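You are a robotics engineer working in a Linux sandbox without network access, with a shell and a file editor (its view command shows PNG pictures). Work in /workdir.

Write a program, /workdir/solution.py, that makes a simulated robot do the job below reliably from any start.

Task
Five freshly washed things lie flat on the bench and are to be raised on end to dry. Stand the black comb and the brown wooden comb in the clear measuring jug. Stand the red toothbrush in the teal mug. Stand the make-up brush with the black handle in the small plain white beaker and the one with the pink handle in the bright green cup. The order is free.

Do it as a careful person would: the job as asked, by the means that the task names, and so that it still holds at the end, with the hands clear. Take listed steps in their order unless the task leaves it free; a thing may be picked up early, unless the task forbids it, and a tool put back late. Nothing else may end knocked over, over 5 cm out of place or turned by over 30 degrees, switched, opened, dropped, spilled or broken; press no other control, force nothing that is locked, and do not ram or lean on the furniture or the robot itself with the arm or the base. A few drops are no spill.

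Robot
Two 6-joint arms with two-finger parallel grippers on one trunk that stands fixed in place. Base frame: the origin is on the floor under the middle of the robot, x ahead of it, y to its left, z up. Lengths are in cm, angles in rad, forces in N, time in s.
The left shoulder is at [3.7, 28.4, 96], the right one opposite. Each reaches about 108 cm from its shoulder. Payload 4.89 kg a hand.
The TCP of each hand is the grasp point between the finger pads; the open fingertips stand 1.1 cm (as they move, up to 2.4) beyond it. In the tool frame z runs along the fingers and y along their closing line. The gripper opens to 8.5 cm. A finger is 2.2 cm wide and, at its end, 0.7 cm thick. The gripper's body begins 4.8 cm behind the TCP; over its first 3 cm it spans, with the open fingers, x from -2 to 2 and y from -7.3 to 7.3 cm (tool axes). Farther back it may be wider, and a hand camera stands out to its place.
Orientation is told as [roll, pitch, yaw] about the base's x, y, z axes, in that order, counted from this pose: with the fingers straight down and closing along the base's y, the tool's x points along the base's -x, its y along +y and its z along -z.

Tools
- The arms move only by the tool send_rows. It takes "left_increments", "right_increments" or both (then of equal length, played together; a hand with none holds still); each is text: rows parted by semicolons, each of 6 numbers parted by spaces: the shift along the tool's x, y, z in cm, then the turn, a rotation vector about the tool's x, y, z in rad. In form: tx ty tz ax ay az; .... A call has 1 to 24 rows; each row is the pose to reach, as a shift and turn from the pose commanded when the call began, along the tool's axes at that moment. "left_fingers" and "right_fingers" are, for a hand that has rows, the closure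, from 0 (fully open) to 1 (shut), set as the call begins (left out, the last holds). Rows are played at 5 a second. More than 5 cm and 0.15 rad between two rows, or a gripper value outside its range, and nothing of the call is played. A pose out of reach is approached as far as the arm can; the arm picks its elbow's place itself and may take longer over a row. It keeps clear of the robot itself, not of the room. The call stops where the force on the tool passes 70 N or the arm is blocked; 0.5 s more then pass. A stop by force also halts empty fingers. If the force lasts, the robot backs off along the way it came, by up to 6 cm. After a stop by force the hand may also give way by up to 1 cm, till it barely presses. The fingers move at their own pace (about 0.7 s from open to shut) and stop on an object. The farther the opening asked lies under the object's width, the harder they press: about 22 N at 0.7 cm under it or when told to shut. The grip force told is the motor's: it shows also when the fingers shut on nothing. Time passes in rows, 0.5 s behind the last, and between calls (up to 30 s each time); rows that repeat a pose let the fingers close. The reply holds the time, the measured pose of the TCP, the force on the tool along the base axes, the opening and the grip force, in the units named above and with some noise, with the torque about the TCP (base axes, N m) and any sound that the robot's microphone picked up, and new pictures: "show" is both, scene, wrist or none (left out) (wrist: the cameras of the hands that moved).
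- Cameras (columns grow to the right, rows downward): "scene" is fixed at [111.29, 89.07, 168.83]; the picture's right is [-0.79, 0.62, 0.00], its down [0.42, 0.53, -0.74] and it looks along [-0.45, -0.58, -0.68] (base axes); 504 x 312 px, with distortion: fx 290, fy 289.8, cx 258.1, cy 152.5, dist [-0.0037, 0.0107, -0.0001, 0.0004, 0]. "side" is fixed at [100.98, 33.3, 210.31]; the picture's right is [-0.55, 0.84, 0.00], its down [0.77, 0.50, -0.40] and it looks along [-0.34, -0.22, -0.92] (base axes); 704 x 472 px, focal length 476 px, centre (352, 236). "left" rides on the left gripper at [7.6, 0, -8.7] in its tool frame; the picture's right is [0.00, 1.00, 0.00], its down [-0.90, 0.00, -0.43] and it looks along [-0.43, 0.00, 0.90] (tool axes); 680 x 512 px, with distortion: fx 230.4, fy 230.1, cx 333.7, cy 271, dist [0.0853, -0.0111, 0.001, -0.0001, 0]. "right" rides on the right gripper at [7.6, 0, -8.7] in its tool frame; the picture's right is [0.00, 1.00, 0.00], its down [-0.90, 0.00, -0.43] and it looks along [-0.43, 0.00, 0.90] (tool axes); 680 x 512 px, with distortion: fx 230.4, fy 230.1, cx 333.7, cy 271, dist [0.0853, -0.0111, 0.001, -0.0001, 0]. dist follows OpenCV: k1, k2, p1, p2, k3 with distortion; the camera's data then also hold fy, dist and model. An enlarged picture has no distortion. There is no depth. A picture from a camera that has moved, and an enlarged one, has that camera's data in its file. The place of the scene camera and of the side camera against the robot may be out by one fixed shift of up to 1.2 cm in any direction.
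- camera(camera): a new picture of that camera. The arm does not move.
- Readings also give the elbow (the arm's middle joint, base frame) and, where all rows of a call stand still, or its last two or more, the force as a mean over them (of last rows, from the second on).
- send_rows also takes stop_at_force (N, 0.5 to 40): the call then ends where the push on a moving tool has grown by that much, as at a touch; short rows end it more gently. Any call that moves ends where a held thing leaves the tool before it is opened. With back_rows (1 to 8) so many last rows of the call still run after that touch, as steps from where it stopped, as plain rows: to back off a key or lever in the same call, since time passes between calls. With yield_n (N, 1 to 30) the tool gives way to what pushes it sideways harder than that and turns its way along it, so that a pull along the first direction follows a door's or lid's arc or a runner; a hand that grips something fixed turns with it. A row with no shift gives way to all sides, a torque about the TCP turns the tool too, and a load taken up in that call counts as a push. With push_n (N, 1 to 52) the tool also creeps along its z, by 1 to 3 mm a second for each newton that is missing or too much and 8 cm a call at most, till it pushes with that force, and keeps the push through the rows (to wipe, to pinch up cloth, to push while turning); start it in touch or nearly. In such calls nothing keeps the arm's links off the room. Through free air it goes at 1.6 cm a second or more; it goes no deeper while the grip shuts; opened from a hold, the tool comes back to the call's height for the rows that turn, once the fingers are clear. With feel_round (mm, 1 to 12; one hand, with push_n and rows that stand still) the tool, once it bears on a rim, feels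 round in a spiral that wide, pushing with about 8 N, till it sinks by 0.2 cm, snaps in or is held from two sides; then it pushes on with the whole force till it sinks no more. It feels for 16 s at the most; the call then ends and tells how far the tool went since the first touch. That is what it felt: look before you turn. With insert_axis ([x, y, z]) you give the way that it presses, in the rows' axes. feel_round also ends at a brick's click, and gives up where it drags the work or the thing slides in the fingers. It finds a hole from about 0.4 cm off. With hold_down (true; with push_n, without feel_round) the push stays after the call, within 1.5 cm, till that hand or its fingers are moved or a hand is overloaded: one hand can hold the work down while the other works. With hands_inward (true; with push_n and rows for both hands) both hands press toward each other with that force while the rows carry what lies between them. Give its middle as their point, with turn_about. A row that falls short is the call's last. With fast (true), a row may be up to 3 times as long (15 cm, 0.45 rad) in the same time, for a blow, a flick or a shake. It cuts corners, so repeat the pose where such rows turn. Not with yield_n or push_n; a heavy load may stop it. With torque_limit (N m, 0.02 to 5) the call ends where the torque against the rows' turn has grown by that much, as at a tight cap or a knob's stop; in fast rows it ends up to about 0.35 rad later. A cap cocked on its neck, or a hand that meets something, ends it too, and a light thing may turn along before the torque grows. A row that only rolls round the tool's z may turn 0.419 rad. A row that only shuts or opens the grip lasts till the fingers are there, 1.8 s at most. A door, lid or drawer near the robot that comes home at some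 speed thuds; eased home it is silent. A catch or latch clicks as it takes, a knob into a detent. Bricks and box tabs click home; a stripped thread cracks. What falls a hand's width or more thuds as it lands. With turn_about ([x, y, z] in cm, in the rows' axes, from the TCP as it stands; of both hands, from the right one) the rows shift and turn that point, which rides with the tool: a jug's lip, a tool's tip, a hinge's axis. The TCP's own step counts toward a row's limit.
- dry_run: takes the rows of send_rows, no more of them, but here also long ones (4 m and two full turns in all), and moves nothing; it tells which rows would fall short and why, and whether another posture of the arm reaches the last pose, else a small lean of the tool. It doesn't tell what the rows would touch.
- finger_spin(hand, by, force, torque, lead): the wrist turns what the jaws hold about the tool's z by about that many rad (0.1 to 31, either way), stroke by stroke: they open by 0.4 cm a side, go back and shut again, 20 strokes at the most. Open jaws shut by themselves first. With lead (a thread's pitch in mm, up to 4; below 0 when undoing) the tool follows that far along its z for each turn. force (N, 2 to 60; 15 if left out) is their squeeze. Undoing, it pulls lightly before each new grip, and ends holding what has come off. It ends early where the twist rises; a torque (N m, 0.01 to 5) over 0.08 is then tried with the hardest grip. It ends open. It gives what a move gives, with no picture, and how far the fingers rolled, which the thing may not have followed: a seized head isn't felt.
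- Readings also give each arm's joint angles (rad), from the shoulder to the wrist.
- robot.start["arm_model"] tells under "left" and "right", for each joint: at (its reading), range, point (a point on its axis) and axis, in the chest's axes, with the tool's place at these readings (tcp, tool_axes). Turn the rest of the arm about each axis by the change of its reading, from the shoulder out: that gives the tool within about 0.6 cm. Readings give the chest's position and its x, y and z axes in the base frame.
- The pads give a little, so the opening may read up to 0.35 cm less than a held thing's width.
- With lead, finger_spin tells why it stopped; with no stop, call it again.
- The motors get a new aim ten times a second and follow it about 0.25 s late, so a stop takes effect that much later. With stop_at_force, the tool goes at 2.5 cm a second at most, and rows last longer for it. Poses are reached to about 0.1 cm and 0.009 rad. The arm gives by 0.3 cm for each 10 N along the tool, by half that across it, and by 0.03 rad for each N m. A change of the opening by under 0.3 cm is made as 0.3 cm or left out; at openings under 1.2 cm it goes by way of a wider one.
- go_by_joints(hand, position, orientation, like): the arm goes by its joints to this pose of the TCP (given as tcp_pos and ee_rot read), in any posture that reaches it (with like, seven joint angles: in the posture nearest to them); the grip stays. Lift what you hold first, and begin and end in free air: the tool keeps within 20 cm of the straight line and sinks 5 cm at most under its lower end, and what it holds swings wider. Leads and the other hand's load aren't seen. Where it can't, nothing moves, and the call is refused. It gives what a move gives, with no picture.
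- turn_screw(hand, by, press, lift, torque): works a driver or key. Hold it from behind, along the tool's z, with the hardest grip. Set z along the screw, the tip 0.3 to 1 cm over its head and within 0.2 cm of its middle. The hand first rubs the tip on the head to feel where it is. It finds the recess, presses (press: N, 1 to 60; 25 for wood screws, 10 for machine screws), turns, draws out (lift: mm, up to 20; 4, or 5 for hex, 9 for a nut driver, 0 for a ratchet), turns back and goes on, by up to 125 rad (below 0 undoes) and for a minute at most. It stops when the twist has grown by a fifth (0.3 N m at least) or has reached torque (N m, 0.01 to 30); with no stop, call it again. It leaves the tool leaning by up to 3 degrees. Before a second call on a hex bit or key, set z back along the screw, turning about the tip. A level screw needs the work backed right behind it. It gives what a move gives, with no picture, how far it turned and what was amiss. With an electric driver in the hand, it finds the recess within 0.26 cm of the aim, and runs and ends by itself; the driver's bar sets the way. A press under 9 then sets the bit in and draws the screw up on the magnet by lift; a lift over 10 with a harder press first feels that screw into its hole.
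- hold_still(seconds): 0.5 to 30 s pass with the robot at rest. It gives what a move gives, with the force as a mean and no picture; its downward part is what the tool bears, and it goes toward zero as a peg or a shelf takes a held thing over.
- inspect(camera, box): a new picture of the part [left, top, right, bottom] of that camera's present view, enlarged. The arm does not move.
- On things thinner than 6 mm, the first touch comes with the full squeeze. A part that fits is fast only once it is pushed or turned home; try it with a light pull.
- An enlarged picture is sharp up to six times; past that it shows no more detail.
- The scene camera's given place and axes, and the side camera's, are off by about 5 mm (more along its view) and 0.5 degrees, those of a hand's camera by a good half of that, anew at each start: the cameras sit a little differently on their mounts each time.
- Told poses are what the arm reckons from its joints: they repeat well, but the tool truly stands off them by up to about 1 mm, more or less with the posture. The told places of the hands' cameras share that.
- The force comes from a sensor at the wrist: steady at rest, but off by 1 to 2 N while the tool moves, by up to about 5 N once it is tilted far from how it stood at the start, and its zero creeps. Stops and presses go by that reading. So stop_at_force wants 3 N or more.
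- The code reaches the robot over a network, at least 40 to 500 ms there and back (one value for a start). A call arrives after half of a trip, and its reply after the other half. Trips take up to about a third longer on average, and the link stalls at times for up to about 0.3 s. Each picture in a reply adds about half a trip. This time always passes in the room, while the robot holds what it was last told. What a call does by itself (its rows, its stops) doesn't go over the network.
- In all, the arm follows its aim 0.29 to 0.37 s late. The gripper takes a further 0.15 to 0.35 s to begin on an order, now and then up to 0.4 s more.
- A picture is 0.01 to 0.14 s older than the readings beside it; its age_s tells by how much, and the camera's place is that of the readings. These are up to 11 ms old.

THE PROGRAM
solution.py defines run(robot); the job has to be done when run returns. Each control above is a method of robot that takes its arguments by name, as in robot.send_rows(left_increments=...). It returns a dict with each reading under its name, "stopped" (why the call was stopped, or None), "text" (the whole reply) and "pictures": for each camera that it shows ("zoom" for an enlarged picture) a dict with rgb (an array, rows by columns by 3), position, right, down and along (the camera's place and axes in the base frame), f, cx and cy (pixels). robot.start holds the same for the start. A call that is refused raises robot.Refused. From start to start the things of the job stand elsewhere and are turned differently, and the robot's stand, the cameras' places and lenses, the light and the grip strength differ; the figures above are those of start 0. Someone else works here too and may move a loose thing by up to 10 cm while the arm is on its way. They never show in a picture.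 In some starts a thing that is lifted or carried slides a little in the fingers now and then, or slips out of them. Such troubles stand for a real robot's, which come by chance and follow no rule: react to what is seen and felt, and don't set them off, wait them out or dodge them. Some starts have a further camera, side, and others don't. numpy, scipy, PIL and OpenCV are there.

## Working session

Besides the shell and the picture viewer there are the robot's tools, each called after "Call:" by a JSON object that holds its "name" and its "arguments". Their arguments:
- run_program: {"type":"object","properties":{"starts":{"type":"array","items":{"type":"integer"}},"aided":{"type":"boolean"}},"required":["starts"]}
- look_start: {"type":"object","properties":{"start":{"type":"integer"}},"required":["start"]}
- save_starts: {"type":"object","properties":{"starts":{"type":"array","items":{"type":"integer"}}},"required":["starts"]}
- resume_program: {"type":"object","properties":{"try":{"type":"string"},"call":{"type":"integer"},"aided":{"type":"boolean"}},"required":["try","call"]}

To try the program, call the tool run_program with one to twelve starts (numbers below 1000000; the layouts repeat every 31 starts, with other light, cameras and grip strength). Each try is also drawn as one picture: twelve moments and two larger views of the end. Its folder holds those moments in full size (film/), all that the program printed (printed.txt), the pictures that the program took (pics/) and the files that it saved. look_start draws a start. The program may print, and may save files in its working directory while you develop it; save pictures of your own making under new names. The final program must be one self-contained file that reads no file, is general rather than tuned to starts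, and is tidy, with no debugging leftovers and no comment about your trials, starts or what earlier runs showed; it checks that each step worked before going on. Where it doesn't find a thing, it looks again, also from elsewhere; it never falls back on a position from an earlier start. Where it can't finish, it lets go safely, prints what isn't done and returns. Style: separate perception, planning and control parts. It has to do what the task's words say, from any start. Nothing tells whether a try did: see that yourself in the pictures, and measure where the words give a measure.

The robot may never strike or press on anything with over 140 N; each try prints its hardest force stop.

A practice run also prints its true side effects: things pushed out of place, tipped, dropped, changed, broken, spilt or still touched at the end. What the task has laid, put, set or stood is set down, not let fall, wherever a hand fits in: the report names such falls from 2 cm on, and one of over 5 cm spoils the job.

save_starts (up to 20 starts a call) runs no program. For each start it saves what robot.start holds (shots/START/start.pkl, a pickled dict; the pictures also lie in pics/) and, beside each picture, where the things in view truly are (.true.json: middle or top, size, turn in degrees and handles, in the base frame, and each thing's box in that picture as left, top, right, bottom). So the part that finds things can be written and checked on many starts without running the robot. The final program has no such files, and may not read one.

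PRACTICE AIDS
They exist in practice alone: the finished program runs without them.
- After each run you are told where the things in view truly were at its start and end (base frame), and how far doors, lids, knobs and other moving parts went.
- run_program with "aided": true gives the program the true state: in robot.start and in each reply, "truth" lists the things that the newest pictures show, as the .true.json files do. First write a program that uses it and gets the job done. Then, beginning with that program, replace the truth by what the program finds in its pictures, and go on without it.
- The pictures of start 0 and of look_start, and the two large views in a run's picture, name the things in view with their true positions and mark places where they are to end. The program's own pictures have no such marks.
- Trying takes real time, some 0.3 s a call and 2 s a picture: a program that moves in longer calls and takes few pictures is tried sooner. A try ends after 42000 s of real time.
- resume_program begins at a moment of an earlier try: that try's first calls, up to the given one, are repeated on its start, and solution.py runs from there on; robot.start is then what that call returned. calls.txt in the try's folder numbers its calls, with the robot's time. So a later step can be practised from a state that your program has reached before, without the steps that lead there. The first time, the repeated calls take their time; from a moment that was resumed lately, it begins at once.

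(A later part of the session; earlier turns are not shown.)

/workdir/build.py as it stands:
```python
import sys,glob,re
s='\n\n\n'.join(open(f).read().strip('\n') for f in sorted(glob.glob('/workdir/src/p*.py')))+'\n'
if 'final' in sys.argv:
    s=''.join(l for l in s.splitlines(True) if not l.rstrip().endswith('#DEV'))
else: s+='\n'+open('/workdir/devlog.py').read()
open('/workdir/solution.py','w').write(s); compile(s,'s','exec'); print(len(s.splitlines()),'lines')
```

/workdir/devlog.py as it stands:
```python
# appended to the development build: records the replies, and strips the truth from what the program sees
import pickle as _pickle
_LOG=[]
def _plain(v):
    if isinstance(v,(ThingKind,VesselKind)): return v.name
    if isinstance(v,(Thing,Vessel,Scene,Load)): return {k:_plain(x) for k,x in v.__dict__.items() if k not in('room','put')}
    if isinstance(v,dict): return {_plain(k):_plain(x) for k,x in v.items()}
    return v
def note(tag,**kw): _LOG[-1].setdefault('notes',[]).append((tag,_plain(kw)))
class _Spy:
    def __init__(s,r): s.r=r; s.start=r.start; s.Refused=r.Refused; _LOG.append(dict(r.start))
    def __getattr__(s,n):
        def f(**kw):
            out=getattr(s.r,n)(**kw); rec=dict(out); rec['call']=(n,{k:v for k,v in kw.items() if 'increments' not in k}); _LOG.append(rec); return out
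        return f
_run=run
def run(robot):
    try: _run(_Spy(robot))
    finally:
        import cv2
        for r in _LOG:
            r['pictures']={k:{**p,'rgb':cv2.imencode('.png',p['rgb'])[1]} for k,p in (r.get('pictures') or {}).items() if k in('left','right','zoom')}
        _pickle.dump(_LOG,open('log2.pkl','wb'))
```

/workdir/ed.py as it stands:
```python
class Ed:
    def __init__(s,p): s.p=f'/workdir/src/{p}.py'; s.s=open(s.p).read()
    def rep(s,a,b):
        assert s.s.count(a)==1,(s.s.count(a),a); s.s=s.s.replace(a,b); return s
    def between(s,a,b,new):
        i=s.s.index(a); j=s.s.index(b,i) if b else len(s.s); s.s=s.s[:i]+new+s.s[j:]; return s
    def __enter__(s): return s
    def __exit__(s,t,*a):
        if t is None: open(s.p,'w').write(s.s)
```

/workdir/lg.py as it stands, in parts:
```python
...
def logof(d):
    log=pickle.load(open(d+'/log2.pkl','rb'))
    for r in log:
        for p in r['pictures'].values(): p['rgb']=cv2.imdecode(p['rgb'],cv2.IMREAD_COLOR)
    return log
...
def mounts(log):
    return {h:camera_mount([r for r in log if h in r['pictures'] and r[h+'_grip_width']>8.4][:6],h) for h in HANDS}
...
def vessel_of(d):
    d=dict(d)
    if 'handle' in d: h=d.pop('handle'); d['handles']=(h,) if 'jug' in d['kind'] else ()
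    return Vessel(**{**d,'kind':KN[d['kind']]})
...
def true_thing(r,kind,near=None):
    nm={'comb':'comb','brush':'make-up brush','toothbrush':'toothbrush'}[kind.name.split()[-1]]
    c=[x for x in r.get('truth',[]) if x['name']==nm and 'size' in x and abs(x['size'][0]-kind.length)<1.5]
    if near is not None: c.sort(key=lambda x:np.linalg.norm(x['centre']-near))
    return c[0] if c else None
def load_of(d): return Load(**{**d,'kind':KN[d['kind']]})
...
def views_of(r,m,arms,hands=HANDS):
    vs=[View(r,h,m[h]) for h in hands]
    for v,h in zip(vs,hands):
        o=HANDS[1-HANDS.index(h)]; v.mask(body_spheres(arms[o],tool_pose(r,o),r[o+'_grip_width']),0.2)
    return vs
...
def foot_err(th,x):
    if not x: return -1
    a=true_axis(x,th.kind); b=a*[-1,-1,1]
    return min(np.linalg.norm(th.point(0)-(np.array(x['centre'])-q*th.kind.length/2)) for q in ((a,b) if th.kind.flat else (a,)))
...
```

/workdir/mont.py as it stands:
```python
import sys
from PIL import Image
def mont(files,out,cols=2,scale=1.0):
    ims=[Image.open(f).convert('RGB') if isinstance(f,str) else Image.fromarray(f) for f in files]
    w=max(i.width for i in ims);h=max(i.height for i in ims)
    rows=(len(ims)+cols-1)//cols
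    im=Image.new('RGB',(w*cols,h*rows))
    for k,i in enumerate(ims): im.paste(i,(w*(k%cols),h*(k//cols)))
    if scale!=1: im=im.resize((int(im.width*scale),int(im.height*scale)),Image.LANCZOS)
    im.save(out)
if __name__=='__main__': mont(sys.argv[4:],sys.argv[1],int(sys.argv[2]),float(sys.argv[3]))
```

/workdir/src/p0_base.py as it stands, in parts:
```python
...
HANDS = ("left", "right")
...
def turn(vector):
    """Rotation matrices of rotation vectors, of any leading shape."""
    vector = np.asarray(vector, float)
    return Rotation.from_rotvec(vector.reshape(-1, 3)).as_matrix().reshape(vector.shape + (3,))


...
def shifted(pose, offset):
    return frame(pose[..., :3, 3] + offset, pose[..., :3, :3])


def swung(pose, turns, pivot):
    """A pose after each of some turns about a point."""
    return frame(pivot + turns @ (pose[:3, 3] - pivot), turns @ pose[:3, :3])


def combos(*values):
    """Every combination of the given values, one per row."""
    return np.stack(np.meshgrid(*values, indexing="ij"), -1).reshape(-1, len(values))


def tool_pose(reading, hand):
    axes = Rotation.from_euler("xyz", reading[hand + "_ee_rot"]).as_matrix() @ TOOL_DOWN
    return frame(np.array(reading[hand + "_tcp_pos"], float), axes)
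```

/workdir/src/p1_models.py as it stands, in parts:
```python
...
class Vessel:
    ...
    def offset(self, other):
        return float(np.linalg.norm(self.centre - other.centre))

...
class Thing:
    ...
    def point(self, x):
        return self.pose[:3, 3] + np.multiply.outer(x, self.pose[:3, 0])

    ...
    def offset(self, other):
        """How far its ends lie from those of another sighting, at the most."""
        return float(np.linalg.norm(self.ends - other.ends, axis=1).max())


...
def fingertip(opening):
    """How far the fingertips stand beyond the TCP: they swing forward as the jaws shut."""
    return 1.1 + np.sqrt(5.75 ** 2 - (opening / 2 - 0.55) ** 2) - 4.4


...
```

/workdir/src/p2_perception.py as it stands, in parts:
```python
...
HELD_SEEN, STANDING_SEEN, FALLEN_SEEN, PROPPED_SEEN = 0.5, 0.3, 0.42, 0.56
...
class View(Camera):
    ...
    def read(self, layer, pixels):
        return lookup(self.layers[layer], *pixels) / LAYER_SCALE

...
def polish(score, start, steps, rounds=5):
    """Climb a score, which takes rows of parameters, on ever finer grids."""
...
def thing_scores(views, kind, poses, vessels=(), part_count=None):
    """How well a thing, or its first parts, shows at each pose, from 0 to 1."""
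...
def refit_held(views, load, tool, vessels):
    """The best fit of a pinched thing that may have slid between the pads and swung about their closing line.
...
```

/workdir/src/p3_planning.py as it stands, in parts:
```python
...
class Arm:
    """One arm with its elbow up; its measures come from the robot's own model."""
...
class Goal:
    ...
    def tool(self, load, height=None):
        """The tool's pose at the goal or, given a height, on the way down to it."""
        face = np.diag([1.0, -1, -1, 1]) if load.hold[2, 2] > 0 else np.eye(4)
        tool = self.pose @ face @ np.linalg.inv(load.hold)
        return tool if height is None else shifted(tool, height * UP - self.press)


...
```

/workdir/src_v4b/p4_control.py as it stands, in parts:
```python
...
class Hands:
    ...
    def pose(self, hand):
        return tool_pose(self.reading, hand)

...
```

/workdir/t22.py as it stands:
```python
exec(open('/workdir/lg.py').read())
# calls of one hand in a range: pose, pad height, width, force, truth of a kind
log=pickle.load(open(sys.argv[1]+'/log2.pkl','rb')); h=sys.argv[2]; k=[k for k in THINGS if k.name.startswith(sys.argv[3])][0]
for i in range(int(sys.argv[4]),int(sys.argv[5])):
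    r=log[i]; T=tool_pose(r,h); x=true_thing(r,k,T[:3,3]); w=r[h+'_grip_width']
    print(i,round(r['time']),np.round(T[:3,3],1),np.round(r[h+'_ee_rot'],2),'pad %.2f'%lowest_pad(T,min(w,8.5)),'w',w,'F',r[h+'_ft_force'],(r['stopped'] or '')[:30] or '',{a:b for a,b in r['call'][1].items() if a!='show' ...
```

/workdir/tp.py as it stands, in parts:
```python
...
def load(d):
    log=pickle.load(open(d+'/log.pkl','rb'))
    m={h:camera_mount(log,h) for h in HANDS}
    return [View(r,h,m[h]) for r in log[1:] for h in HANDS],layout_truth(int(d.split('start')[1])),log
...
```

```bash
cd /workdir && cat > t75.py <<'E'
exec(open('/workdir/lg.py').read())
def refit3(views, load, tool, vessels):
    thing = Thing(load.kind, tool @ load.hold)
    along, closing = thing.pose[:3, 0], tool[:3, 1]
    tip = tool[:3, 3] + tool[:3, 2] * fingertip(load.width)
    pinch = thing.point((tip - thing.pose[:3, 3]) @ along)
    def poses(rows):
        swing = turn(rows[:, 2:] * closing)
        return shifted(swung(thing.pose, swing, pinch), rows[:, :1] * (swing @ along) + rows[:, 1:2] * (swing @ np.cross(along, closing)))
    def scores(rows):
        return np.array([thing_scores([view], thing.kind, poses(rows), vessels, 1) for view in views])
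    def merit(rows):
        return np.log(scores(rows) + 0.05).mean(0) - 0.04 * np.linalg.norm(rows / [1, 0.4, 0.15], axis=1)
    trials = combos(np.arange(-3, 3.1, 0.75), [-1.5,-.75,0,.75,1.5], np.radians(np.arange(-48, 49, 2)))
    best = polish(merit, trials[np.argmax(merit(trials))], [0.25, 0.25, 0.02], 3)[0][None]
    return Thing(thing.kind, poses(best)[0], scores(best).min()),best[0]
res=[]
for d in sys.argv[2:]:
    log=logof(d); m=mounts(log); arms={h:Arm(log[0],h) for h in HANDS}; prev=None
    for i,r in enumerate(log):
      for t,n in r.get('notes',[]):
        if t=='look' and n['load'] and len(n['hands'])==2:
            L=load_of(n['load']); tool=tool_pose(r,L.hand); th=Thing(L.kind,tool@L.hold); x=true_thing(r,L.kind,th.middle)
            if prev==(i-2,L.kind) : continue
            prev=(i,L.kind)
            ves=[vessel_of(x) for x in n['scene']['vessels'].values()]; vs=views_of(r,m,arms); t0=time.time()
            fit=refit_held(vs,L,tool,ves); t1=time.time(); f3,b=refit3(vs,L,tool,ves)
            res.append((d,i,L.kind.name,foot_err(th,x),foot_err(fit,x),fit.score,fit.offset(th),foot_err(f3,x),f3.score,f3.offset(th),b,time.time()-t1))
pickle.dump(res,open(sys.argv[1],'wb'))
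E
export OMP_NUM_THREADS=1
(timeout 570 python3 t75.py r75a.pkl runs/034_* runs/033_* runs/032_* runs/031_* runs/030_* runs/027_* runs/024_* > o1.txt 2>&1 &
timeout 570 python3 t75.py r75b.pkl runs/021_* runs/018_* runs/017_* > o2.txt 2>&1; wait); tail -3 o1.txt o2.txt
python3 - <<'E'
import pickle,numpy as np
R=pickle.load(open('/workdir/r75a.pkl','rb'))+pickle.load(open('/workdir/r75b.pkl','rb'))
print(len(R),np.mean([r[-1] for r in R]))
def used(e0,e,s,o): return e if s>0.5 and o>=1 else e0
for r in R:
    a,b=used(r[3],*r[4:7]),used(r[3],*r[7:10])
    if r[5]<0.5 or abs(a-b)>0.3 or a>1.2: print(r[0][5:],r[1],r[2][:7],'e0 %.1f | e %.1f s %.2f o %.1f | e %.1f s %.2f o %.1f'%r[3:10],r[10].round(2))
E
```

```text
314 0.18255588659055674
034_start101 78 black m e0 4.9 | e 0.8 s 0.45 o 4.3 | e 0.9 s 0.45 o 4.3 [0.31 0.38 0.32]
034_start94 80 black m e0 1.8 | e 10.0 s 0.24 o 10.1 | e 10.0 s 0.22 o 10.1 [-0.69  0.56  0.77]
034_start94 165 black c e0 0.9 | e 0.3 s 0.48 o 1.2 | e 0.2 s 0.48 o 1.1 [ 0.06 -0.12 -0.06]
032_start93 183 black c e0 0.3 | e 0.1 s 0.48 o 0.3 | e 0.2 s 0.53 o 0.3 [ 0.12 -0.25 -0.  ]
032_start94 215 black c e0 0.2 | e 0.1 s 0.47 o 0.2 | e 0.2 s 0.48 o 0.3 [ 0.25 -0.06  0.02]
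032_start94 332 black m e0 0.6 | e 6.7 s 0.06 o 6.7 | e 5.7 s 0.09 o 5.7 [-0.75  1.56  0.44]
032_start94 344 black m e0 0.9 | e 4.2 s 0.00 o 3.8 | e 6.8 s 0.01 o 6.4 [3.56 1.81 0.46]
032_start94 354 black m e0 0.7 | e 4.8 s 0.09 o 4.7 | e 4.7 s 0.11 o 4.6 [ 2.5  -0.5  -0.43]
032_start94 366 black m e0 0.6 | e 5.5 s 0.07 o 5.7 | e 5.4 s 0.09 o 5.5 [-0.44  0.81  0.51]
032_start95 91 pink ma e0 1.4 | e 1.2 s 0.91 o 0.4 | e 1.2 s 0.91 o 0.4 [-0.25  0.   -0.02]
031_start96 47 black m e0 0.7 | e 4.3 s 0.43 o 3.6 | e 4.3 s 0.43 o 3.6 [-1.88 -0.12 -0.27]
030_start94 183 black c e0 0.3 | e 0.2 s 0.47 o 0.2 | e 0.2 s 0.48 o 0.2 [ 0.06 -0.19  0.02]
030_start96 1061 red too e0 1.7 | e 1.4 s 0.53 o 0.3 | e 1.4 s 0.53 o 0.3 [-0.06  0.06 -0.02]
030_start99 66 black m e0 3.1 | e 3.2 s 0.78 o 0.4 | e 3.2 s 0.78 o 0.4 [-0.38  0.    0.  ]
030_start99 93 pink ma e0 2.2 | e 1.7 s 0.84 o 0.5 | e 1.7 s 0.84 o 0.5 [ 0.   -0.12 -0.04]
030_start99 103 pink ma e0 2.3 | e 1.9 s 0.84 o 0.4 | e 1.9 s 0.84 o 0.4 [ 0.12  0.   -0.04]
027_start1012 138 black c e0 0.1 | e 0.5 s 0.42 o 0.4 | e 0.3 s 0.53 o 0.5 [-0.12 -0.44  0.01]
027_start199 152 red too e0 3.6 | e 3.3 s 0.77 o 0.4 | e 3.4 s 0.80 o 0.3 [-0.19 -0.19 -0.  ]
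027_start199 218 brown c e0 0.8 | e 1.2 s 0.34 o 1.9 | e 1.2 s 0.35 o 1.9 [ 0.25 -0.25 -0.08]
024_start168 165 brown c e0 0.3 | e 0.6 s 0.47 o 0.6 | e 0.6 s 0.47 o 0.6 [-0.5   0.06  0.01]
024_start182 313 red too e0 1.5 | e 1.8 s 0.60 o 0.3 | e 1.8 s 0.60 o 0.3 [0.12 0.06 0.02]
021_start113 150 black c e0 0.1 | e 0.5 s 0.46 o 0.5 | e 0.4 s 0.49 o 0.5 [-0.31 -0.19 -0.01]
021_start114 120 red too e0 1.4 | e 1.8 s 0.71 o 0.4 | e 1.7 s 0.71 o 0.3 [-0.12  0.12  0.01]
021_start97 120 black c e0 0.2 | e 0.2 s 0.42 o 0.0 | e 0.2 s 0.42 o 0.1 [ 0.06  0.06 -0.  ]
018_start103 120 black c e0 0.2 | e 0.2 s 0.44 o 0.1 | e 0.2 s 0.44 o 0.1 [-0.06  0.   -0.  ]
018_start104 149 brown c e0 3.6 | e 0.3 s 0.44 o 3.6 | e 0.1 s 0.43 o 3.5 [-0.44 -0.19 -0.17]
018_start105 120 black c e0 1.1 | e 0.1 s 0.38 o 1.0 | e 0.1 s 0.38 o 1.0 [-0.12  0.06 -0.06]
018_start106 183 brown c e0 0.8 | e 0.5 s 0.38 o 1.3 | e 0.5 s 0.38 o 1.2 [ 0.12 -0.06 -0.06]
018_start108 225 black c e0 1.3 | e 0.1 s 0.48 o 1.2 | e 0.1 s 0.50 o 1.2 [-0.25 -0.12 -0.07]
018_start97 252 black c e0 0.1 | e 0.2 s 0.42 o 0.2 | e 0.2 s 0.43 o 0.2 [ 0.19  0.06 -0.  ]
017_start100 115 pink ma e0 2.1 | e 1.9 s 0.70 o 0.3 | e 1.9 s 0.70 o 0.3 [-0.06 -0.06 -0.02]
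017_start100 203 brown c e0 0.1 | e 0.2 s 0.47 o 0.3 | e 0.2 s 0.49 o 0.3 [ 0.31  0.12 -0.  ]
017_start100 216 brown c e0 1.3 | e 1.5 s 0.50 o 2.7 | e 1.2 s 0.50 o 3.0 [ 0.    0.19 -0.16]
017_start93 178 black c e0 0.3 | e 0.2 s 0.38 o 0.1 | e 0.2 s 0.47 o 0.6 [ 0.19 -0.5   0.04]
017_start93 205 brown c e0 1.1 | e 0.4 s 0.73 o 1.1 | e 0.1 s 0.72 o 1.1 [-0.19 -0.06 -0.05]
017_start94 369 black m e0 0.6 | e 6.5 s 0.03 o 6.4 | e 9.6 s 0.31 o 9.7 [4.12 2.69 0.85]
017_start94 381 black m e0 0.5 | e 3.1 s 0.01 o 2.8 | e 7.1 s 0.01 o 7.4 [ 3.56 -1.31 -0.71]
017_start94 393 black m e0 0.9 | e 4.3 s 0.05 o 4.3 | e 2.9 s 0.06 o 3.8 [ 3.12 -0.75  0.22]
017_start97 114 black m e0 3.0 | e 0.6 s 0.38 o 3.1 | e 0.8 s 0.73 o 2.3 [-0.31 -1.38 -0.09]
017_start97 128 black m e0 4.1 | e 4.1 s 0.38 o 0.1 | e 4.2 s 0.60 o 1.5 [ 0.25 -0.94  0.1 ]
017_start97 151 pink ma e0 1.5 | e 1.8 s 0.52 o 0.3 | e 1.8 s 0.52 o 0.3 [-0.06  0.12  0.01]
017_start97 505 black c e0 1.7 | e 0.2 s 0.29 o 1.8 | e 0.2 s 0.44 o 1.6 [-1.19 -0.88 -0.01]
017_start97 516 black c e0 1.6 | e 0.2 s 0.30 o 1.8 | e 0.3 s 0.45 o 1.4 [-0.88 -1.   -0.  ]
017_start98 188 red too e0 1.3 | e 1.9 s 0.73 o 0.6 | e 1.8 s 0.72 o 0.5 [-0.19  0.19  0.02]tail: option used in invalid context -- 3
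```

```bash
cd /workdir && cat > t76.py <<'E'
exec(open('/workdir/lg.py').read())
res=[]
for d in sys.argv[2:]:
    log=logof(d); m=mounts(log); arms={h:Arm(log[0],h) for h in HANDS}; prev=None
    for i,r in enumerate(log):
      for t,n in r.get('notes',[]):
        if t=='look' and n['load'] and len(n['hands'])==2:
            L=load_of(n['load']); tool=tool_pose(r,L.hand); th=Thing(L.kind,tool@L.hold); x=true_thing(r,L.kind,th.middle)
            if prev==(i-2,L.kind) : continue
            prev=(i,L.kind)
            ves=[vessel_of(x) for x in n['scene']['vessels'].values()]; vs=views_of(r,m,arms)
            if L.hand=='right': vs=vs[::-1]
            fit=refit_held(vs,L,tool,ves)
            sc=lambda T,pc:[float(thing_scores([v],L.kind,T.pose[None],ves,pc)[0]) for v in vs]
            res.append((d,i,L.kind.name,foot_err(th,x),foot_err(fit,x),fit.score,fit.offset(th),sc(th,1),sc(fit,1),sc(th,None),sc(fit,None)))
pickle.dump(res,open(sys.argv[1],'wb'))
E
export OMP_NUM_THREADS=1
(timeout 570 python3 t76.py r76a.pkl runs/034_* runs/033_* runs/032_* runs/031_* runs/030_* runs/027_* runs/024_* runs/016_* runs/012_* > o1.txt 2>&1 &
timeout 570 python3 t76.py r76b.pkl runs/021_* runs/018_* runs/017_* $(ls -d runs/015_*/log2.pkl | xargs -n1 dirname) > o2.txt 2>&1; wait); tail -n3 o1.txt; tail -n3 o2.txt
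python3 - <<'E'
import pickle,numpy as np
R=pickle.load(open('/workdir/r76a.pkl','rb'))+pickle.load(open('/workdir/r76b.pkl','rb'))
print(len(R))
for r in sorted(R,key=lambda r:r[5]):
    if r[6]>1.0: print(r[0][5:],r[1],r[2][:7],'e0 %.1f | e %.1f s %.2f o %.1f'%r[3:7],*[np.round(x,2) for x in r[7:]],'BAD' if r[4]>r[3]+0.5 else '')
E
```

```text
452
032_start94 344 black m e0 0.9 | e 4.2 s 0.00 o 3.8 [0. 0.] [0.16 0.  ] [0.03 0.04] [0.05 0.  ] BAD
017_start94 381 black m e0 0.5 | e 3.1 s 0.01 o 2.8 [0. 0.] [0.01 0.08] [0.06 0.01] [0.   0.05] BAD
017_start94 369 black m e0 0.6 | e 6.5 s 0.03 o 6.4 [0. 0.] [0.03 0.08] [0.06 0.04] [0.01 0.04] BAD
017_start94 393 black m e0 0.9 | e 4.3 s 0.05 o 4.3 [0. 0.] [0.15 0.05] [0.06 0.  ] [0.07 0.02] BAD
032_start94 332 black m e0 0.6 | e 6.7 s 0.06 o 6.7 [0. 0.] [0.06 0.11] [0.06 0.05] [0.02 0.05] BAD
032_start94 366 black m e0 0.6 | e 5.5 s 0.07 o 5.7 [0. 0.] [0.07 0.16] [0.03 0.04] [0.06 0.08] BAD
032_start94 354 black m e0 0.7 | e 4.8 s 0.09 o 4.7 [0. 0.] [0.09 0.15] [0.1 0. ] [0.12 0.1 ] BAD
034_start94 80 black m e0 1.8 | e 10.0 s 0.24 o 10.1 [0.   0.51] [0.25 0.24] [0.14 0.6 ] [0.29 0.34] BAD
012_start73 291 brown c e0 0.7 | e 2.0 s 0.28 o 1.8 [0.14 0.61] [0.28 0.7 ] [0.24 0.61] [0.38 0.67] BAD
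017_start97 505 black c e0 1.7 | e 0.2 s 0.29 o 1.8 [0.74 0.  ] [0.97 0.29] [0.63 0.  ] [0.86 0.29] 
017_start97 516 black c e0 1.6 | e 0.2 s 0.30 o 1.8 [0.75 0.  ] [0.98 0.3 ] [0.63 0.  ] [0.85 0.3 ] 
027_start199 218 brown c e0 0.8 | e 1.2 s 0.34 o 1.9 [0.84 0.15] [0.8  0.34] [0.82 0.23] [0.79 0.42] 
018_start106 183 brown c e0 0.8 | e 0.5 s 0.38 o 1.3 [0.89 0.21] [0.9  0.38] [0.83 0.31] [0.84 0.46] 
017_start97 114 black m e0 3.0 | e 0.6 s 0.38 o 3.1 [0.55 0.  ] [0.79 0.38] [0.53 0.  ] [0.64 0.36] 
031_start96 47 black m e0 0.7 | e 4.3 s 0.43 o 3.6 [0.54 0.16] [0.85 0.43] [0.59 0.2 ] [0.19 0.41] BAD
018_start104 149 brown c e0 3.6 | e 0.3 s 0.44 o 3.6 [0.18 0.  ] [0.44 0.78] [0.26 0.05] [0.51 0.79] 
034_start101 78 black m e0 4.9 | e 0.8 s 0.45 o 4.3 [0.28 0.  ] [0.45 0.78] [0.48 0.05] [0.62 0.53] 
034_start94 165 black c e0 0.9 | e 0.3 s 0.48 o 1.2 [0.54 0.23] [0.78 0.48] [0.58 0.32] [0.78 0.58] 
018_start108 225 black c e0 1.3 | e 0.1 s 0.48 o 1.2 [0.69 0.14] [0.99 0.48] [0.71 0.15] [0.93 0.5 ] 
017_start100 216 brown c e0 1.3 | e 1.5 s 0.50 o 2.7 [0.4  0.16] [0.5 0.5] [0.44 0.24] [0.49 0.54] 
030_start94 179 black c e0 1.0 | e 0.3 s 0.50 o 1.3 [0.6  0.27] [0.89 0.5 ] [0.67 0.37] [0.83 0.57] 
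017_start93 164 black c e0 2.1 | e 0.3 s 0.52 o 2.4 [0.37 0.  ] [0.69 0.52] [0.46 0.06] [0.72 0.58] 
017_start97 124 black m e0 3.0 | e 0.9 s 0.52 o 2.1 [0.53 0.  ] [0.83 0.52] [0.56 0.01] [0.7  0.22] 
034_start103 78 black m e0 5.0 | e 0.5 s 0.54 o 4.7 [0.69 0.  ] [0.54 0.84] [0.72 0.07] [0.62 0.77] 
032_start94 211 black c e0 1.8 | e 0.3 s 0.55 o 2.1 [0.57 0.  ] [0.97 0.55] [0.6  0.05] [0.87 0.6 ] 
018_start105 36 black m e0 0.9 | e 0.4 s 0.56 o 1.3 [0.63 0.1 ] [0.84 0.56] [0.47 0.18] [0.57 0.66] 
021_start114 168 black c e0 1.1 | e 0.1 s 0.56 o 1.2 [0.65 0.  ] [0.95 0.56] [0.7  0.06] [0.89 0.59] 
017_start94 334 brown c e0 1.8 | e 0.5 s 0.57 o 1.4 [0.3 0.2] [0.57 0.81] [0.38 0.19] [0.62 0.75] 
030_start94 284 brown c e0 2.8 | e 0.2 s 0.58 o 2.7 [0.32 0.  ] [0.58 0.74] [0.39 0.  ] [0.61 0.67] 
015_start75 29 black m e0 0.5 | e 1.7 s 0.62 o 1.2 [0.55 0.52] [0.65 0.62] [0.51 0.49] [0.21 0.47] BAD
030_start210 113 red too e0 0.8 | e 0.4 s 0.62 o 1.2 [0.84 0.01] [0.98 0.62] [0.85 0.01] [0.94 0.58] 
031_start96 43 black m e0 0.5 | e 0.7 s 0.62 o 1.1 [0.71 0.08] [0.86 0.62] [0.66 0.19] [0.82 0.55] 
030_start210 164 black c e0 1.5 | e 0.3 s 0.63 o 1.6 [0.53 0.  ] [0.87 0.63] [0.6 0. ] [0.81 0.64] 
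031_start98 145 black c e0 1.2 | e 0.1 s 0.65 o 1.2 [0.64 0.18] [0.86 0.65] [0.69 0.26] [0.83 0.67] 
021_start137 196 brown c e0 0.8 | e 0.4 s 0.67 o 1.1 [0.97 0.  ] [0.97 0.67] [0.85 0.06] [0.85 0.57] 
015_start77 140 black c e0 1.4 | e 0.2 s 0.68 o 1.3 [0.92 0.  ] [0.97 0.68] [0.93 0.05] [0.81 0.46] 
012_start64 83 red too e0 1.3 | e 0.4 s 0.69 o 1.7 [0.66 0.  ] [0.91 0.69] [0.45 0.03] [0.53 0.23] 
021_start97 147 brown c e0 3.8 | e 0.2 s 0.69 o 3.9 [0.22 0.  ] [0.69 0.81] [0.31 0.03] [0.69 0.7 ] 
031_start94 163 black c e0 3.4 | e 0.3 s 0.70 o 3.5 [0.42 0.09] [0.89 0.7 ] [0.49 0.12] [0.83 0.73] 
012_start72 168 brown c e0 1.4 | e 0.1 s 0.71 o 1.4 [0.42 0.19] [0.71 0.77] [0.5  0.18] [0.71 0.71] 
017_start93 205 brown c e0 1.1 | e 0.4 s 0.73 o 1.1 [0.73 0.26] [0.73 0.83] [0.73 0.24] [0.7  0.77] 
015_start75 146 black c e0 0.8 | e 0.2 s 0.73 o 1.1 [0.66 0.12] [0.96 0.73] [0.64 0.13] [0.85 0.72] 
027_start199 188 black c e0 1.1 | e 0.1 s 0.73 o 1.1 [0.68 0.05] [0.96 0.73] [0.7  0.06] [0.93 0.73] 
018_start104 116 black c e0 1.4 | e 0.1 s 0.75 o 1.5 [0.7 0. ] [0.95 0.75] [0.68 0.06] [0.84 0.76] 
015_start77 171 brown c e0 1.2 | e 0.3 s 0.78 o 1.1 [0.73 0.  ] [0.93 0.78] [0.73 0.  ] [0.84 0.75] 
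024_start182 282 brown c e0 1.5 | e 0.2 s 0.78 o 1.5 [0.92 0.  ] [0.96 0.78] [0.85 0.05] [0.89 0.74] 
016_start92 113 black c e0 1.3 | e 0.1 s 0.79 o 1.3 [0.67 0.07] [0.99 0.79] [0.69 0.18] [0.91 0.74] 
018_start101 184 brown c e0 1.1 | e 0.4 s 0.80 o 1.3 [0.85 0.  ] [0.89 0.8 ] [0.8  0.07] [0.82 0.76] 
027_start200 166 brown c e0 2.1 | e 0.2 s 0.80 o 1.9 [0.51 0.  ] [0.8  0.86] [0.53 0.06] [0.72 0.82] 
033_start94 383 black c e0 3.5 | e 0.1 s 0.80 o 3.4 [0.25 0.  ] [0.8  0.84] [0.34 0.  ] [0.79 0.83] 
016_start89 289 brown c e0 1.8 | e 0.2 s 0.81 o 1.8 [0.61 0.  ] [0.81 0.93] [0.63 0.06] [0.78 0.84] 
024_start164 168 black c e0 2.1 | e 0.2 s 0.82 o 2.1 [0.56 0.  ] [0.96 0.82] [0.62 0.  ] [0.91 0.82] 
016_start92 142 brown c e0 1.7 | e 0.3 s 0.83 o 1.5 [0.54 0.  ] [0.83 0.85] [0.58 0.  ] [0.79 0.85] 
018_start97 286 brown c e0 1.4 | e 0.2 s 0.83 o 1.4 [0.53 0.  ] [0.83 0.9 ] [0.57 0.07] [0.79 0.82] 
018_start106 153 black c e0 1.1 | e 0.4 s 0.85 o 1.4 [0.7 0. ] [0.98 0.85] [0.68 0.01] [0.86 0.84] 
015_start76 156 black c e0 1.9 | e 0.4 s 0.85 o 1.7 [0.61 0.11] [0.88 0.85] [0.63 0.12] [0.82 0.85] 
018_start105 148 brown c e0 2.5 | e 0.1 s 0.85 o 2.3 [0.58 0.05] [0.85 0.86] [0.63 0.06] [0.79 0.75] 
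021_start114 199 brown c e0 3.1 | e 0.2 s 0.86 o 3.1 [0.36 0.  ] [0.86 0.87] [0.44 0.02] [0.8  0.78] 
021_start133 165 brown c e0 1.4 | e 0.3 s 0.86 o 1.6 [0.7 0. ] [0.86 0.95] [0.65 0.07] [0.76 0.84] 
024_start179 165 brown c e0 1.3 | e 0.3 s 0.86 o 1.4 [0.66 0.  ] [0.86 0.94] [0.64 0.07] [0.81 0.87] 
018_start102 171 brown c e0 1.3 | e 0.1 s 0.87 o 1.4 [0.68 0.  ] [0.87 0.89] [0.67 0.07] [0.75 0.82] 
027_start200 136 black c e0 2.1 | e 0.2 s 0.87 o 2.2 [0.53 0.  ] [0.91 0.87] [0.61 0.  ] [0.86 0.86] 
017_start96 218 brown c e0 2.3 | e 0.3 s 0.88 o 2.4 [0.82 0.  ] [0.89 0.88] [0.7  0.05] [0.79 0.83] 
024_start164 227 brown c e0 1.3 | e 0.2 s 0.91 o 1.3 [0.7 0. ] [0.91 0.93] [0.66 0.07] [0.8  0.87] 
031_start94 253 brown c e0 1.5 | e 0.1 s 0.91 o 1.5 [0.71 0.  ] [0.97 0.91] [0.67 0.05] [0.88 0.82] 
030_start210 194 brown c e0 1.3 | e 0.1 s 0.93 o 1.4 [0.68 0.  ] [0.93 0.93] [0.63 0.07] [0.8  0.85] 
032_start94 150 red too e0 1.0 | e 0.4 s 0.94 o 1.1 [0.88 0.41] [0.94 0.94] [0.63 0.37] [0.57 0.79] 
```

```bash
cd /workdir && cat > e24.py <<'E'
from ed import Ed
with Ed('p2_perception') as e:
    e.rep("HELD_SEEN, STANDING_SEEN, FALLEN_SEEN, PROPPED_SEEN = 0.5, 0.3, 0.42, 0.56","SLIDE_SEEN, STANDING_SEEN, FALLEN_SEEN, PROPPED_SEEN = 0.33, 0.3, 0.42, 0.56")
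    e.rep("so the fit scores only as well as its worst view.","so the score is what the worst view gains by the fit.")
    e.rep("poses(best)[0], scores(best).min())","poses(best)[0], scores(best).min() - scores(0 * best).min())")
with Ed('p5_job') as e:
    e.rep("self.scene.vessels.values())], HELD_SEEN)","self.scene.vessels.values())], SLIDE_SEEN)")
E
python3 e24.py
sed -e 's/if prev==(i-2,L.kind) : continue/second=prev==(i-2,L.kind); prev=(i,L.kind)\n            if not second: continue/' t76.py > t77.py
export OMP_NUM_THREADS=1
(timeout 570 python3 t77.py r77a.pkl runs/034_* runs/033_* runs/032_* runs/031_* runs/030_* runs/027_* runs/024_* runs/016_* runs/012_* > o1.txt 2>&1 &
timeout 570 python3 t77.py r77b.pkl runs/021_* runs/018_* runs/017_* $(ls -d runs/015_*/log2.pkl | xargs -n1 dirname) > o2.txt 2>&1; wait); tail -n3 o1.txt; tail -n3 o2.txt
python3 - <<'E'
import pickle,numpy as np
R=pickle.load(open('/workdir/r77a.pkl','rb'))+pickle.load(open('/workdir/r77b.pkl','rb'))
print(len(R))
for r in sorted(R,key=lambda r:r[5]):
    if (r[6]>1.0 and r[5]>0.2) or r[3]>2.5: print(r[0][5:],r[1],r[2][:7],'e0 %.1f | e %.1f s %.2f o %.1f'%r[3:7],*[np.round(x,2) for x in r[7:9]],'BAD' if r[4]>r[3]+0.5 else '')
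E
```

```text
416
017_start97 128 black m e0 4.1 | e 4.1 s 0.01 o 0.1 [0.63 0.36] [0.65 0.38] 
017_start97 126 black m e0 4.2 | e 4.1 s 0.05 o 0.3 [0.84 0.5 ] [0.82 0.55] 
030_start99 68 black m e0 3.2 | e 3.3 s 0.07 o 0.6 [0.68 0.52] [0.74 0.59] 
017_start97 518 black c e0 1.7 | e 0.2 s 0.22 o 1.9 [0.76 0.05] [0.96 0.28] 
016_start88 51 black m e0 0.2 | e 1.9 s 0.26 o 1.7 [0.45 0.31] [0.57 0.6 ] BAD
018_start108 227 black c e0 1.4 | e 0.3 s 0.26 o 1.1 [0.72 0.08] [0.98 0.34] 
031_start96 47 black m e0 0.7 | e 4.3 s 0.27 o 3.6 [0.54 0.16] [0.85 0.43] BAD
012_start64 115 black c e0 1.2 | e 0.2 s 0.29 o 1.2 [0.67 0.14] [0.94 0.44] 
012_start74 30 black m e0 0.5 | e 1.9 s 0.31 o 1.5 [0.76 0.32] [0.64 0.63] BAD
034_start94 167 black c e0 1.0 | e 0.3 s 0.32 o 1.2 [0.65 0.21] [0.94 0.53] 
017_start94 336 brown c e0 1.4 | e 0.2 s 0.33 o 1.3 [0.45 0.27] [0.6  0.79] 
017_start100 218 brown c e0 1.3 | e 1.0 s 0.33 o 3.2 [0.32 0.09] [0.42 0.47] 
018_start104 151 brown c e0 3.6 | e 0.1 s 0.35 o 3.5 [0.16 0.  ] [0.35 0.77] 
027_start199 154 red too e0 3.6 | e 3.3 s 0.40 o 0.7 [0.98 0.38] [0.99 0.77] 
034_start101 80 black m e0 4.9 | e 0.7 s 0.45 o 4.5 [0.25 0.  ] [0.45 0.76] 
021_start97 38 black m e0 0.3 | e 1.0 s 0.50 o 1.2 [0.71 0.09] [0.79 0.59] BAD
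031_start96 74 pink ma e0 0.3 | e 0.7 s 0.51 o 1.0 [0.75 0.07] [0.83 0.58] 
027_start200 171 brown c e0 1.2 | e 2.3 s 0.71 o 2.2 [0.57 0.  ] [0.71 0.74] BAD
018_start106 158 black c e0 0.9 | e 0.2 s 0.77 o 1.0 [0.67 0.  ] [0.96 0.77] 
```

```bash
cd /workdir && python3 build.py && cat faults.py >> solution.py
```

```text
2063 lines
```

Call:
{"name": "run_program", "arguments": {"starts": [101,220], "aided": true}}

```text
start 101: the program ran to its end; ended at 1278 s after 428 calls; force stops 0; side effects: black face brush on the floor; picture: runs/035_start101/film.png
truly, at the start (base frame, cm): toothbrush middle [72.6, -56.3, 86.7], turned 105.0 degrees; tooth mug top [80.6, -23.3, 86.5], turned -146.0 degrees; comb middle [74.4, 49.2, 86.2], turned -104.0 degrees; bench jug top [72.2, 3.4, 86.4], turned 97.0 degrees; comb middle [61.2, 45.6, 86.2], turned 94.0 degrees; make-up brush middle [86.3, -6.0, 87.0], turned -86.0 degrees; rinse beaker top [62.8, 20.8, 86.5], turned 4.0 degrees; make-up brush middle [91.2, -6.0, 87.0], turned -95.0 degrees; soda cup top [67.6, -13.2, 86.5], turned -36.0 degrees; rinsing beaker middle [62.8, 20.8, 90.0], turned 4.0 degrees; weighing cup middle [67.6, -13.2, 89.8], turned -36.0 degrees; bench jug middle [72.0, 4.8, 93.2], turned 97.0 degrees; tooth mug middle [80.6, -23.3, 91.0], turned -146.0 degrees; ultraviolet steriliser box start button middle [87.8, 25.9, 91.2], slid to -0.0 (shut 0.0, open 0.3)
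truly, at the end (base frame, cm): toothbrush middle [82.8, -22.7, 95.5], turned 17.0 degrees; tooth mug top [80.6, -23.3, 86.5], turned -146.0 degrees; comb middle [75.5, 2.5, 95.6], turned 166.0 degrees; bench jug top [72.3, 3.2, 86.4], turned 99.0 degrees; comb middle [76.7, 2.0, 98.1], turned 166.0 degrees; make-up brush middle [61.0, 29.4, 0.8], turned 98.0 degrees; make-up brush middle [69.9, -12.5, 93.1], turned 20.0 degrees; soda cup top [67.8, -13.1, 86.5], turned -37.0 degrees
truly, parts that move: ultraviolet steriliser box start button slides from 0 (shut) to 3 (open) mm: -0 at the start, -0 to -0 on the way, -0 at the end; brush washer switch slides from 0 (shut) to 18 (open) mm: 0 at the start, 0 to 0 on the way, 0 at the end; brush washer pad turns from 0 (shut) to 360 (open) degrees: 0 at the start, 0 to 0 on the way, 0 at the end; electric toothbrush power button slides from 0 (shut) to 3 (open) mm: -0 at the start, -0 to -0 on the way, -0 at the end; ultraviolet steriliser box lid turns from 0 (shut) to 100 (open) degrees: -0 at the start, -0 to -0 on the way, -0 at the end; straightener arm turns from 0 (shut) to 9 (open) degrees: 9 at the start, 9 to 9 on the way, 9 at the end; hair straightener heat slider slides from 0 (shut) to 24 (open) mm: 0 at the start, 0 to 0 on the way, 0 at the end; nail lamp tray slides from 0 (shut) to 100 (open) mm: 0 at the start, 0 to 0 on the way, 0 at the end
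survey 86.25 [0.71, 0.75, 0.7, 0.52] [('black m', 0.69, 0), ('pink ma', 0.77, 0), ('red too', 0.8, 0), ('black c', 0.81, 0), ('brown c', 0.92, 0)]
  probe [ 66. -41.] 86.05
FAULT black m wrong
black m t-0.05
Setback: dropped on purpose. Looking at the bench again.
survey 86.05 [0.74, 0.68, 0.68, 0.56] [('pink ma', 0.81, 0), ('red too', 0.81, 0), ('black c', 0.78, 0), ('brown c', 0.92, 0)]
  fallen black make-up brush (0.59, array([ 71.2, -12.2,  91.3]), array([0.36, 0.05, 0.93]))
  sight 0.59 0.0
  sight 0.59 0.0
black m t+8.70 h0.00 0.0 v0.72 0.1 v0.67 0.1
Setback: it does not show in its vessel. Looking at the bench again.
survey 86.05 [0.75, 0.74, 0.65, 0.54] [('pink ma', 0.79, 0), ('red too', 0.8, 0), ('black c', 0.78, 0), ('brown c', 0.91, 0)]
  fallen black make-up brush False
pink ma t-0.03 h0.41 0.6 v0.71 0.1 v0.72 0.1 st 0.68
red too t-0.02 h0.00 0.0 v0.80 0.1 v0.82 0.1 st 0.37
black c t+0.02
Setback: it slipped out of the fingers. Looking at the bench again.
survey 86.05 [0.68, 0.67, 0.66, 0.55] [('pink ma', 0.7, 1), ('red too', 0.68, 1), ('black c', 0.88, 0), ('brown c', 0.93, 0)]
  fallen black make-up brush False
black c t+0.04
Setback: it slipped out of the fingers. Looking at the bench again.
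survey 86.05 [0.67, 0.64, 0.67, 0.53] [('pink ma', 0.71, 1), ('red too', 0.64, 1), ('black c', 0.88, 0), ('brown c', 0.93, 0)]
  fallen black make-up brush False
brown c t+0.01 h0.42 3.0 h0.00 0.0 v0.45 0.0 v0.47 0.0 st 0.67
black c t+0.02 h0.00 0.0 v0.32 0.2 v0.30 0.3
Setback: it does not show in its vessel. Looking at the bench again.
survey 86.05 [0.69, 0.67, 0.65, 0.49] [('pink ma', 0.7, 1), ('red too', 0.68, 1), ('brown c', 0.36, 1)]
  fallen black make-up brush False
  fallen black comb (0.53, array([75.3,  2.6, 95.8]), array([ 0.24, -0.04,  0.97]))
Not done: the black make-up brush is not seen standing in the white beaker.

start 220: the program ran to its end; ended at 521 s after 184 calls; force stops 0; side effects: none; picture: runs/035_start220/film.png
truly, at the start (base frame, cm): toothbrush middle [71.7, -58.2, 86.7], turned -174.0 degrees; tooth mug top [76.7, -39.5, 86.5], turned -24.0 degrees; comb middle [70.6, 57.3, 86.2], turned 88.0 degrees; bench jug top [61.1, 15.1, 86.4], turned 174.0 degrees; comb middle [59.5, 37.3, 86.2], turned -121.0 degrees; make-up brush middle [81.3, -11.0, 87.0], turned -86.0 degrees; rinse beaker top [56.7, -1.3, 86.5], turned -166.0 degrees; make-up brush middle [86.2, -11.0, 87.0], turned -95.0 degrees; soda cup top [73.7, -21.6, 86.5], turned 88.0 degrees; bench jug middle [59.6, 15.2, 93.2], turned 174.0 degrees; ultraviolet steriliser box start button middle [82.8, 20.9, 91.2], slid to -0.0 (shut 0.0, open 0.3); rinsing beaker middle [56.7, -1.3, 90.0], turned -166.0 degrees; ultraviolet steriliser box lid middle [84.9, 34.0, 91.7], turned to -0.0 degrees (shut 0.0, open 100.0); ultraviolet steriliser box middle [85.0, 31.6, 88.5], turned -90.0 degrees; weighing cup middle [73.7, -21.6, 89.8], turned 88.0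 degrees; brush washer pad middle [87.0, 8.0, 89.3], turned to 0.0 degrees (shut 0.0, open 360.0)
truly, at the end (base frame, cm): toothbrush middle [79.0, -39.5, 95.5], turned 0.0 degrees; tooth mug top [76.7, -39.5, 86.5], turned -24.0 degrees; comb middle [60.1, 10.9, 95.8], turned 77.0 degrees; bench jug top [61.1, 15.1, 86.4], turned 174.0 degrees; comb middle [61.2, 19.8, 98.2], turned -88.0 degrees; make-up brush middle [58.4, -0.2, 93.9], turned 31.0 degrees; rinse beaker top [56.9, -1.2, 86.5], turned -166.0 degrees; make-up brush middle [76.5, -21.0, 93.9], turned 1.0 degrees; soda cup top [73.7, -21.6, 86.5], turned 88.0 degrees; tooth mug middle [76.7, -39.5, 91.0], turned -24.0 degrees; toothbrush head middle [88.8, -78.0, 104.9], turned -90.0 degrees; gel nail swatch middle [82.0, 53.8, 86.5], turned -96.0 degrees
truly, parts that move: ultraviolet steriliser box start button slides from 0 (shut) to 3 (open) mm: -0 at the start, -0 to -0 on the way, -0 at the end; ultraviolet steriliser box lid turns from 0 (shut) to 100 (open) degrees: -0 at the start, -0 to -0 on the way, -0 at the end; brush washer pad turns from 0 (shut) to 360 (open) degrees: 0 at the start, 0 to 0 on the way, 0 at the end; electric toothbrush power button slides from 0 (shut) to 3 (open) mm: -0 at the start, -0 to -0 on the way, -0 at the end; brush washer switch slides from 0 (shut) to 18 (open) mm: 0 at the start, 0 to 0 on the way, 0 at the end; nail lamp timer button slides from 0 (shut) to 3 (open) mm: -0 at the start, -0 to -0 on the way, -0 at the end; wax warmer dial turns from 0 (shut) to 180 (open) degrees: 0 at the start, 0 to 0 on the way, 0 at the end; straightener arm turns from 0 (shut) to 9 (open) degrees: 9 at the start, 9 to 9 on the way, 9 at the end
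survey 86.25 [0.63, 0.71, 0.52, 0.51] [('black m', 0.76, 0), ('pink ma', 0.81, 0), ('red too', 0.86, 0), ('black c', 0.75, 0), ('brown c', 0.84, 0)]
  probe [ 60. -41.] 85.97
  plan black make-up brush right [ 9.9   0.49 -0.1   0.  ] True 12
black m t-0.01 h0.00 0.0 v0.64 0.1 v0.60 0.1 st 0.57
pink ma t-0.01 h0.00 0.0 v0.81 0.1 v0.76 0.1 st 0.67
  sight 0.71 5.3
  sight 0.99 1.9
red too t+0.02 h0.00 0.0 v0.78 0.1 v0.76 0.1 st 0.51
black c t+0.08 h0.00 0.0 v0.34 0.1 v0.36 0.3 st 0.56
brown c t+0.04 h0.00 0.0 v0.30 0.1 v0.31 0.1 st 0.56
survey 85.97 [0.56, 0.64, 0.44, 0.51] [('black m', 0.52, 1), ('pink ma', 0.49, 1), ('red too', 0.62, 1), ('black c', 0.35, 1), ('brown c', 0.65, 1)]
All five things are seen standing in their vessels.
```

```bash
cd /workdir; python3 t22.py runs/035_start101 right 'black m' 64 90 | cut -c1-200; python3 t76.py r76c.pkl runs/035_start101; python3 - <<'E'
import pickle,numpy as np
for r in pickle.load(open('/workdir/r76c.pkl','rb')): print(r[0][5:],r[1],r[2][:7],'e0 %.1f | e %.1f s %.2f o %.1f'%r[3:7],*[np.round(x,2) for x in r[7:9]])
E
```

```text
64 203 [ 69.5 -16.7 104.9] [ 0.22 -0.6   0.48] pad 101.98 w 3.92 F [-1.2, 0.8, -0.4]    
65 204 [ 69.5 -16.8 104.9] [ 0.22 -0.6   0.48] pad 101.99 w 3.92 F [-1.0, 0.7, -0.5]   ([69.3, -12.6, 92.7], 11.0, 49) ['look']
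66 206 [ 71.2 -14.4 101. ] [ 0.22 -0.6   0.49] pad 98.00 w 3.92 F [-1.4, 1.0, -0.3]    
67 208 [ 72.6 -12.5  98.7] [ 0.22 -0.6   0.5 ] pad 95.76 w 3.92 F [-1.2, 1.0, -0.7]  {'stop_at_force': 7.0}  
68 209 [ 72.6 -12.5  98.7] [ 0.22 -0.6   0.5 ] pad 95.76 w 3.92 F [-1.3, 0.8, -0.6]   ([69.3, -12.6, 92.7], 11.0, 49) ['look']
69 211 [ 72.7 -12.6  98.2] [ 0.23 -0.61  0.49] pad 95.28 w 3.92 F [-1.3, 1.0, -0.4]    
70 214 [ 72.7 -12.6  97.6] [ 0.22 -0.6   0.48] pad 94.70 w 3.92 F [-0.8, 1.1, -0.3]  {'stop_at_force': 4.0}  
71 216 [ 72.7 -12.6  97.7] [ 0.23 -0.6   0.48] pad 94.75 w 2.11 F [-1.0, 1.0, -0.2]  {'right_fingers': 1.0}  
72 218 [ 72.7 -12.6  99.1] [ 0.22 -0.6   0.48] pad 96.21 w 2.11 F [-1.2, 1.0, -0.9]  {'stop_at_force': 7.0}  
73 223 [ 72.6 -12.5 107.7] [ 0.22 -0.6   0.48] pad 104.81 w 2.11 F [-1.1, 1.2, -1.3]  {'stop_at_force': 7.0}  
74 225 [ 72.7 -12.5 110.7] [ 0.22 -0.6   0.48] pad 107.76 w 2.11 F [-0.8, 1.1, -1.4]    
75 229 [ 72.7 -12.6 110.7] [ 0.22 -0.6   0.48] pad 107.75 w 2.11 F [-0.9, 1.1, -1.2]    
76 233 [ 67.7   5.7 118.6] [ 0.09 -0.7   0.68] pad 115.97 w 2.11 F [-1.1, 0.7, -0.8]    
77 236 [ 63.6  21.4 110.5] [ 0.   -0.78  0.79] pad 107.96 w 2.11 F [-1.4, 1.2, -0.2]    
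78 237 [ 63.6  21.4 110.5] [ 0.   -0.78  0.79] pad 107.97 w 2.11 F [-1.3, 1.2, -0.3]   ([61.7, 20.6, 104.9], 28.0, 63) ['look']
79 241 [ 63.6  21.6 106. ] [ 0.   -0.78  0.78] pad 103.45 w 2.11 F [-1.4, 1.1, -0.8]  {'stop_at_force': 7.0}  
80 242 [ 63.6  21.6 106. ] [ 0.   -0.78  0.78] pad 103.45 w 2.11 F [-1.4, 1.1, -0.6]   ([61.7, 20.7, 100.3], 27.0, 63) ['look']
81 245 [ 63.6  21.5 101.3] [ 0.   -0.78  0.79] pad 98.79 w 2.11 F [-1.6, 1.2, -0.7]  {'stop_at_force': 7.0}  
82 247 [ 64.2  22.1 100.9] [ 0.   -0.78  0.79] pad 98.42 w 2.11 F [-1.4, 0.9, -0.5]  {'stop_at_force': 7.0}  
83 250 [ 64.2  22.1 100.5] [ 0.   -0.79  0.78] pad 98.02 w 2.11 F [-1.6, 1.2, -0.3]  {'stop_at_force': 4.0}  
84 252 [ 64.2  22.1 100.5] [ 0.   -0.79  0.78] pad 98.07 w 3.88 F [-1.3, 1.4, -0.4]  {'right_fingers': 0.5411764705882353}  
85 254 [ 62.9  20.9 102.2] [ 0.   -0.79  0.78] pad 99.84 w 3.88 F [-1.2, 1.1, -1.0]    
86 256 [ 59.6  17.5 106.8] [ 0.   -0.79  0.78] pad 104.41 w 3.88 F [-1.2, 0.8, -0.9]    
87 257 [ 59.6  17.5 106.8] [ 0.   -0.79  0.78] pad 104.41 w 3.88 F [-1.1, 1.3, -1.0]   ([91.2, -6.0, 87.0], -95.0, 9) ['look']
88 259 [ 59.6  17.5 106.8] [ 0.   -0.79  0.78] pad 104.41 w 3.88 F [-1.4, 1.1, -1.0]    
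89 263 [ 59.6  17.5 106.8] [ 0.   -0.79  0.78] pad 104.41 w 3.88 F [-1.4, 1.1, -1.0]    
035_start101 78 black m e0 4.8 | e 2.0 s 0.02 o 4.5 [0. 0.] [0.02 0.63]
035_start101 172 pink ma e0 0.3 | e 0.7 s 0.41 o 0.6 [0.93 0.44] [0.96 0.84]
035_start101 201 red too e0 0.4 | e 0.3 s 0.03 o 0.2 [0.9  0.76] [0.93 0.78]
035_start101 351 brown c e0 2.8 | e 0.2 s 0.42 o 3.0 [0.51 0.  ] [0.84 0.42]
035_start101 355 brown c e0 0.1 | e 0.3 s 0.04 o 0.3 [0.91 0.34] [0.87 0.37]
035_start101 380 black c e0 0.1 | e 0.2 s 0.02 o 0.2 [0.96 0.61] [0.99 0.63]
```

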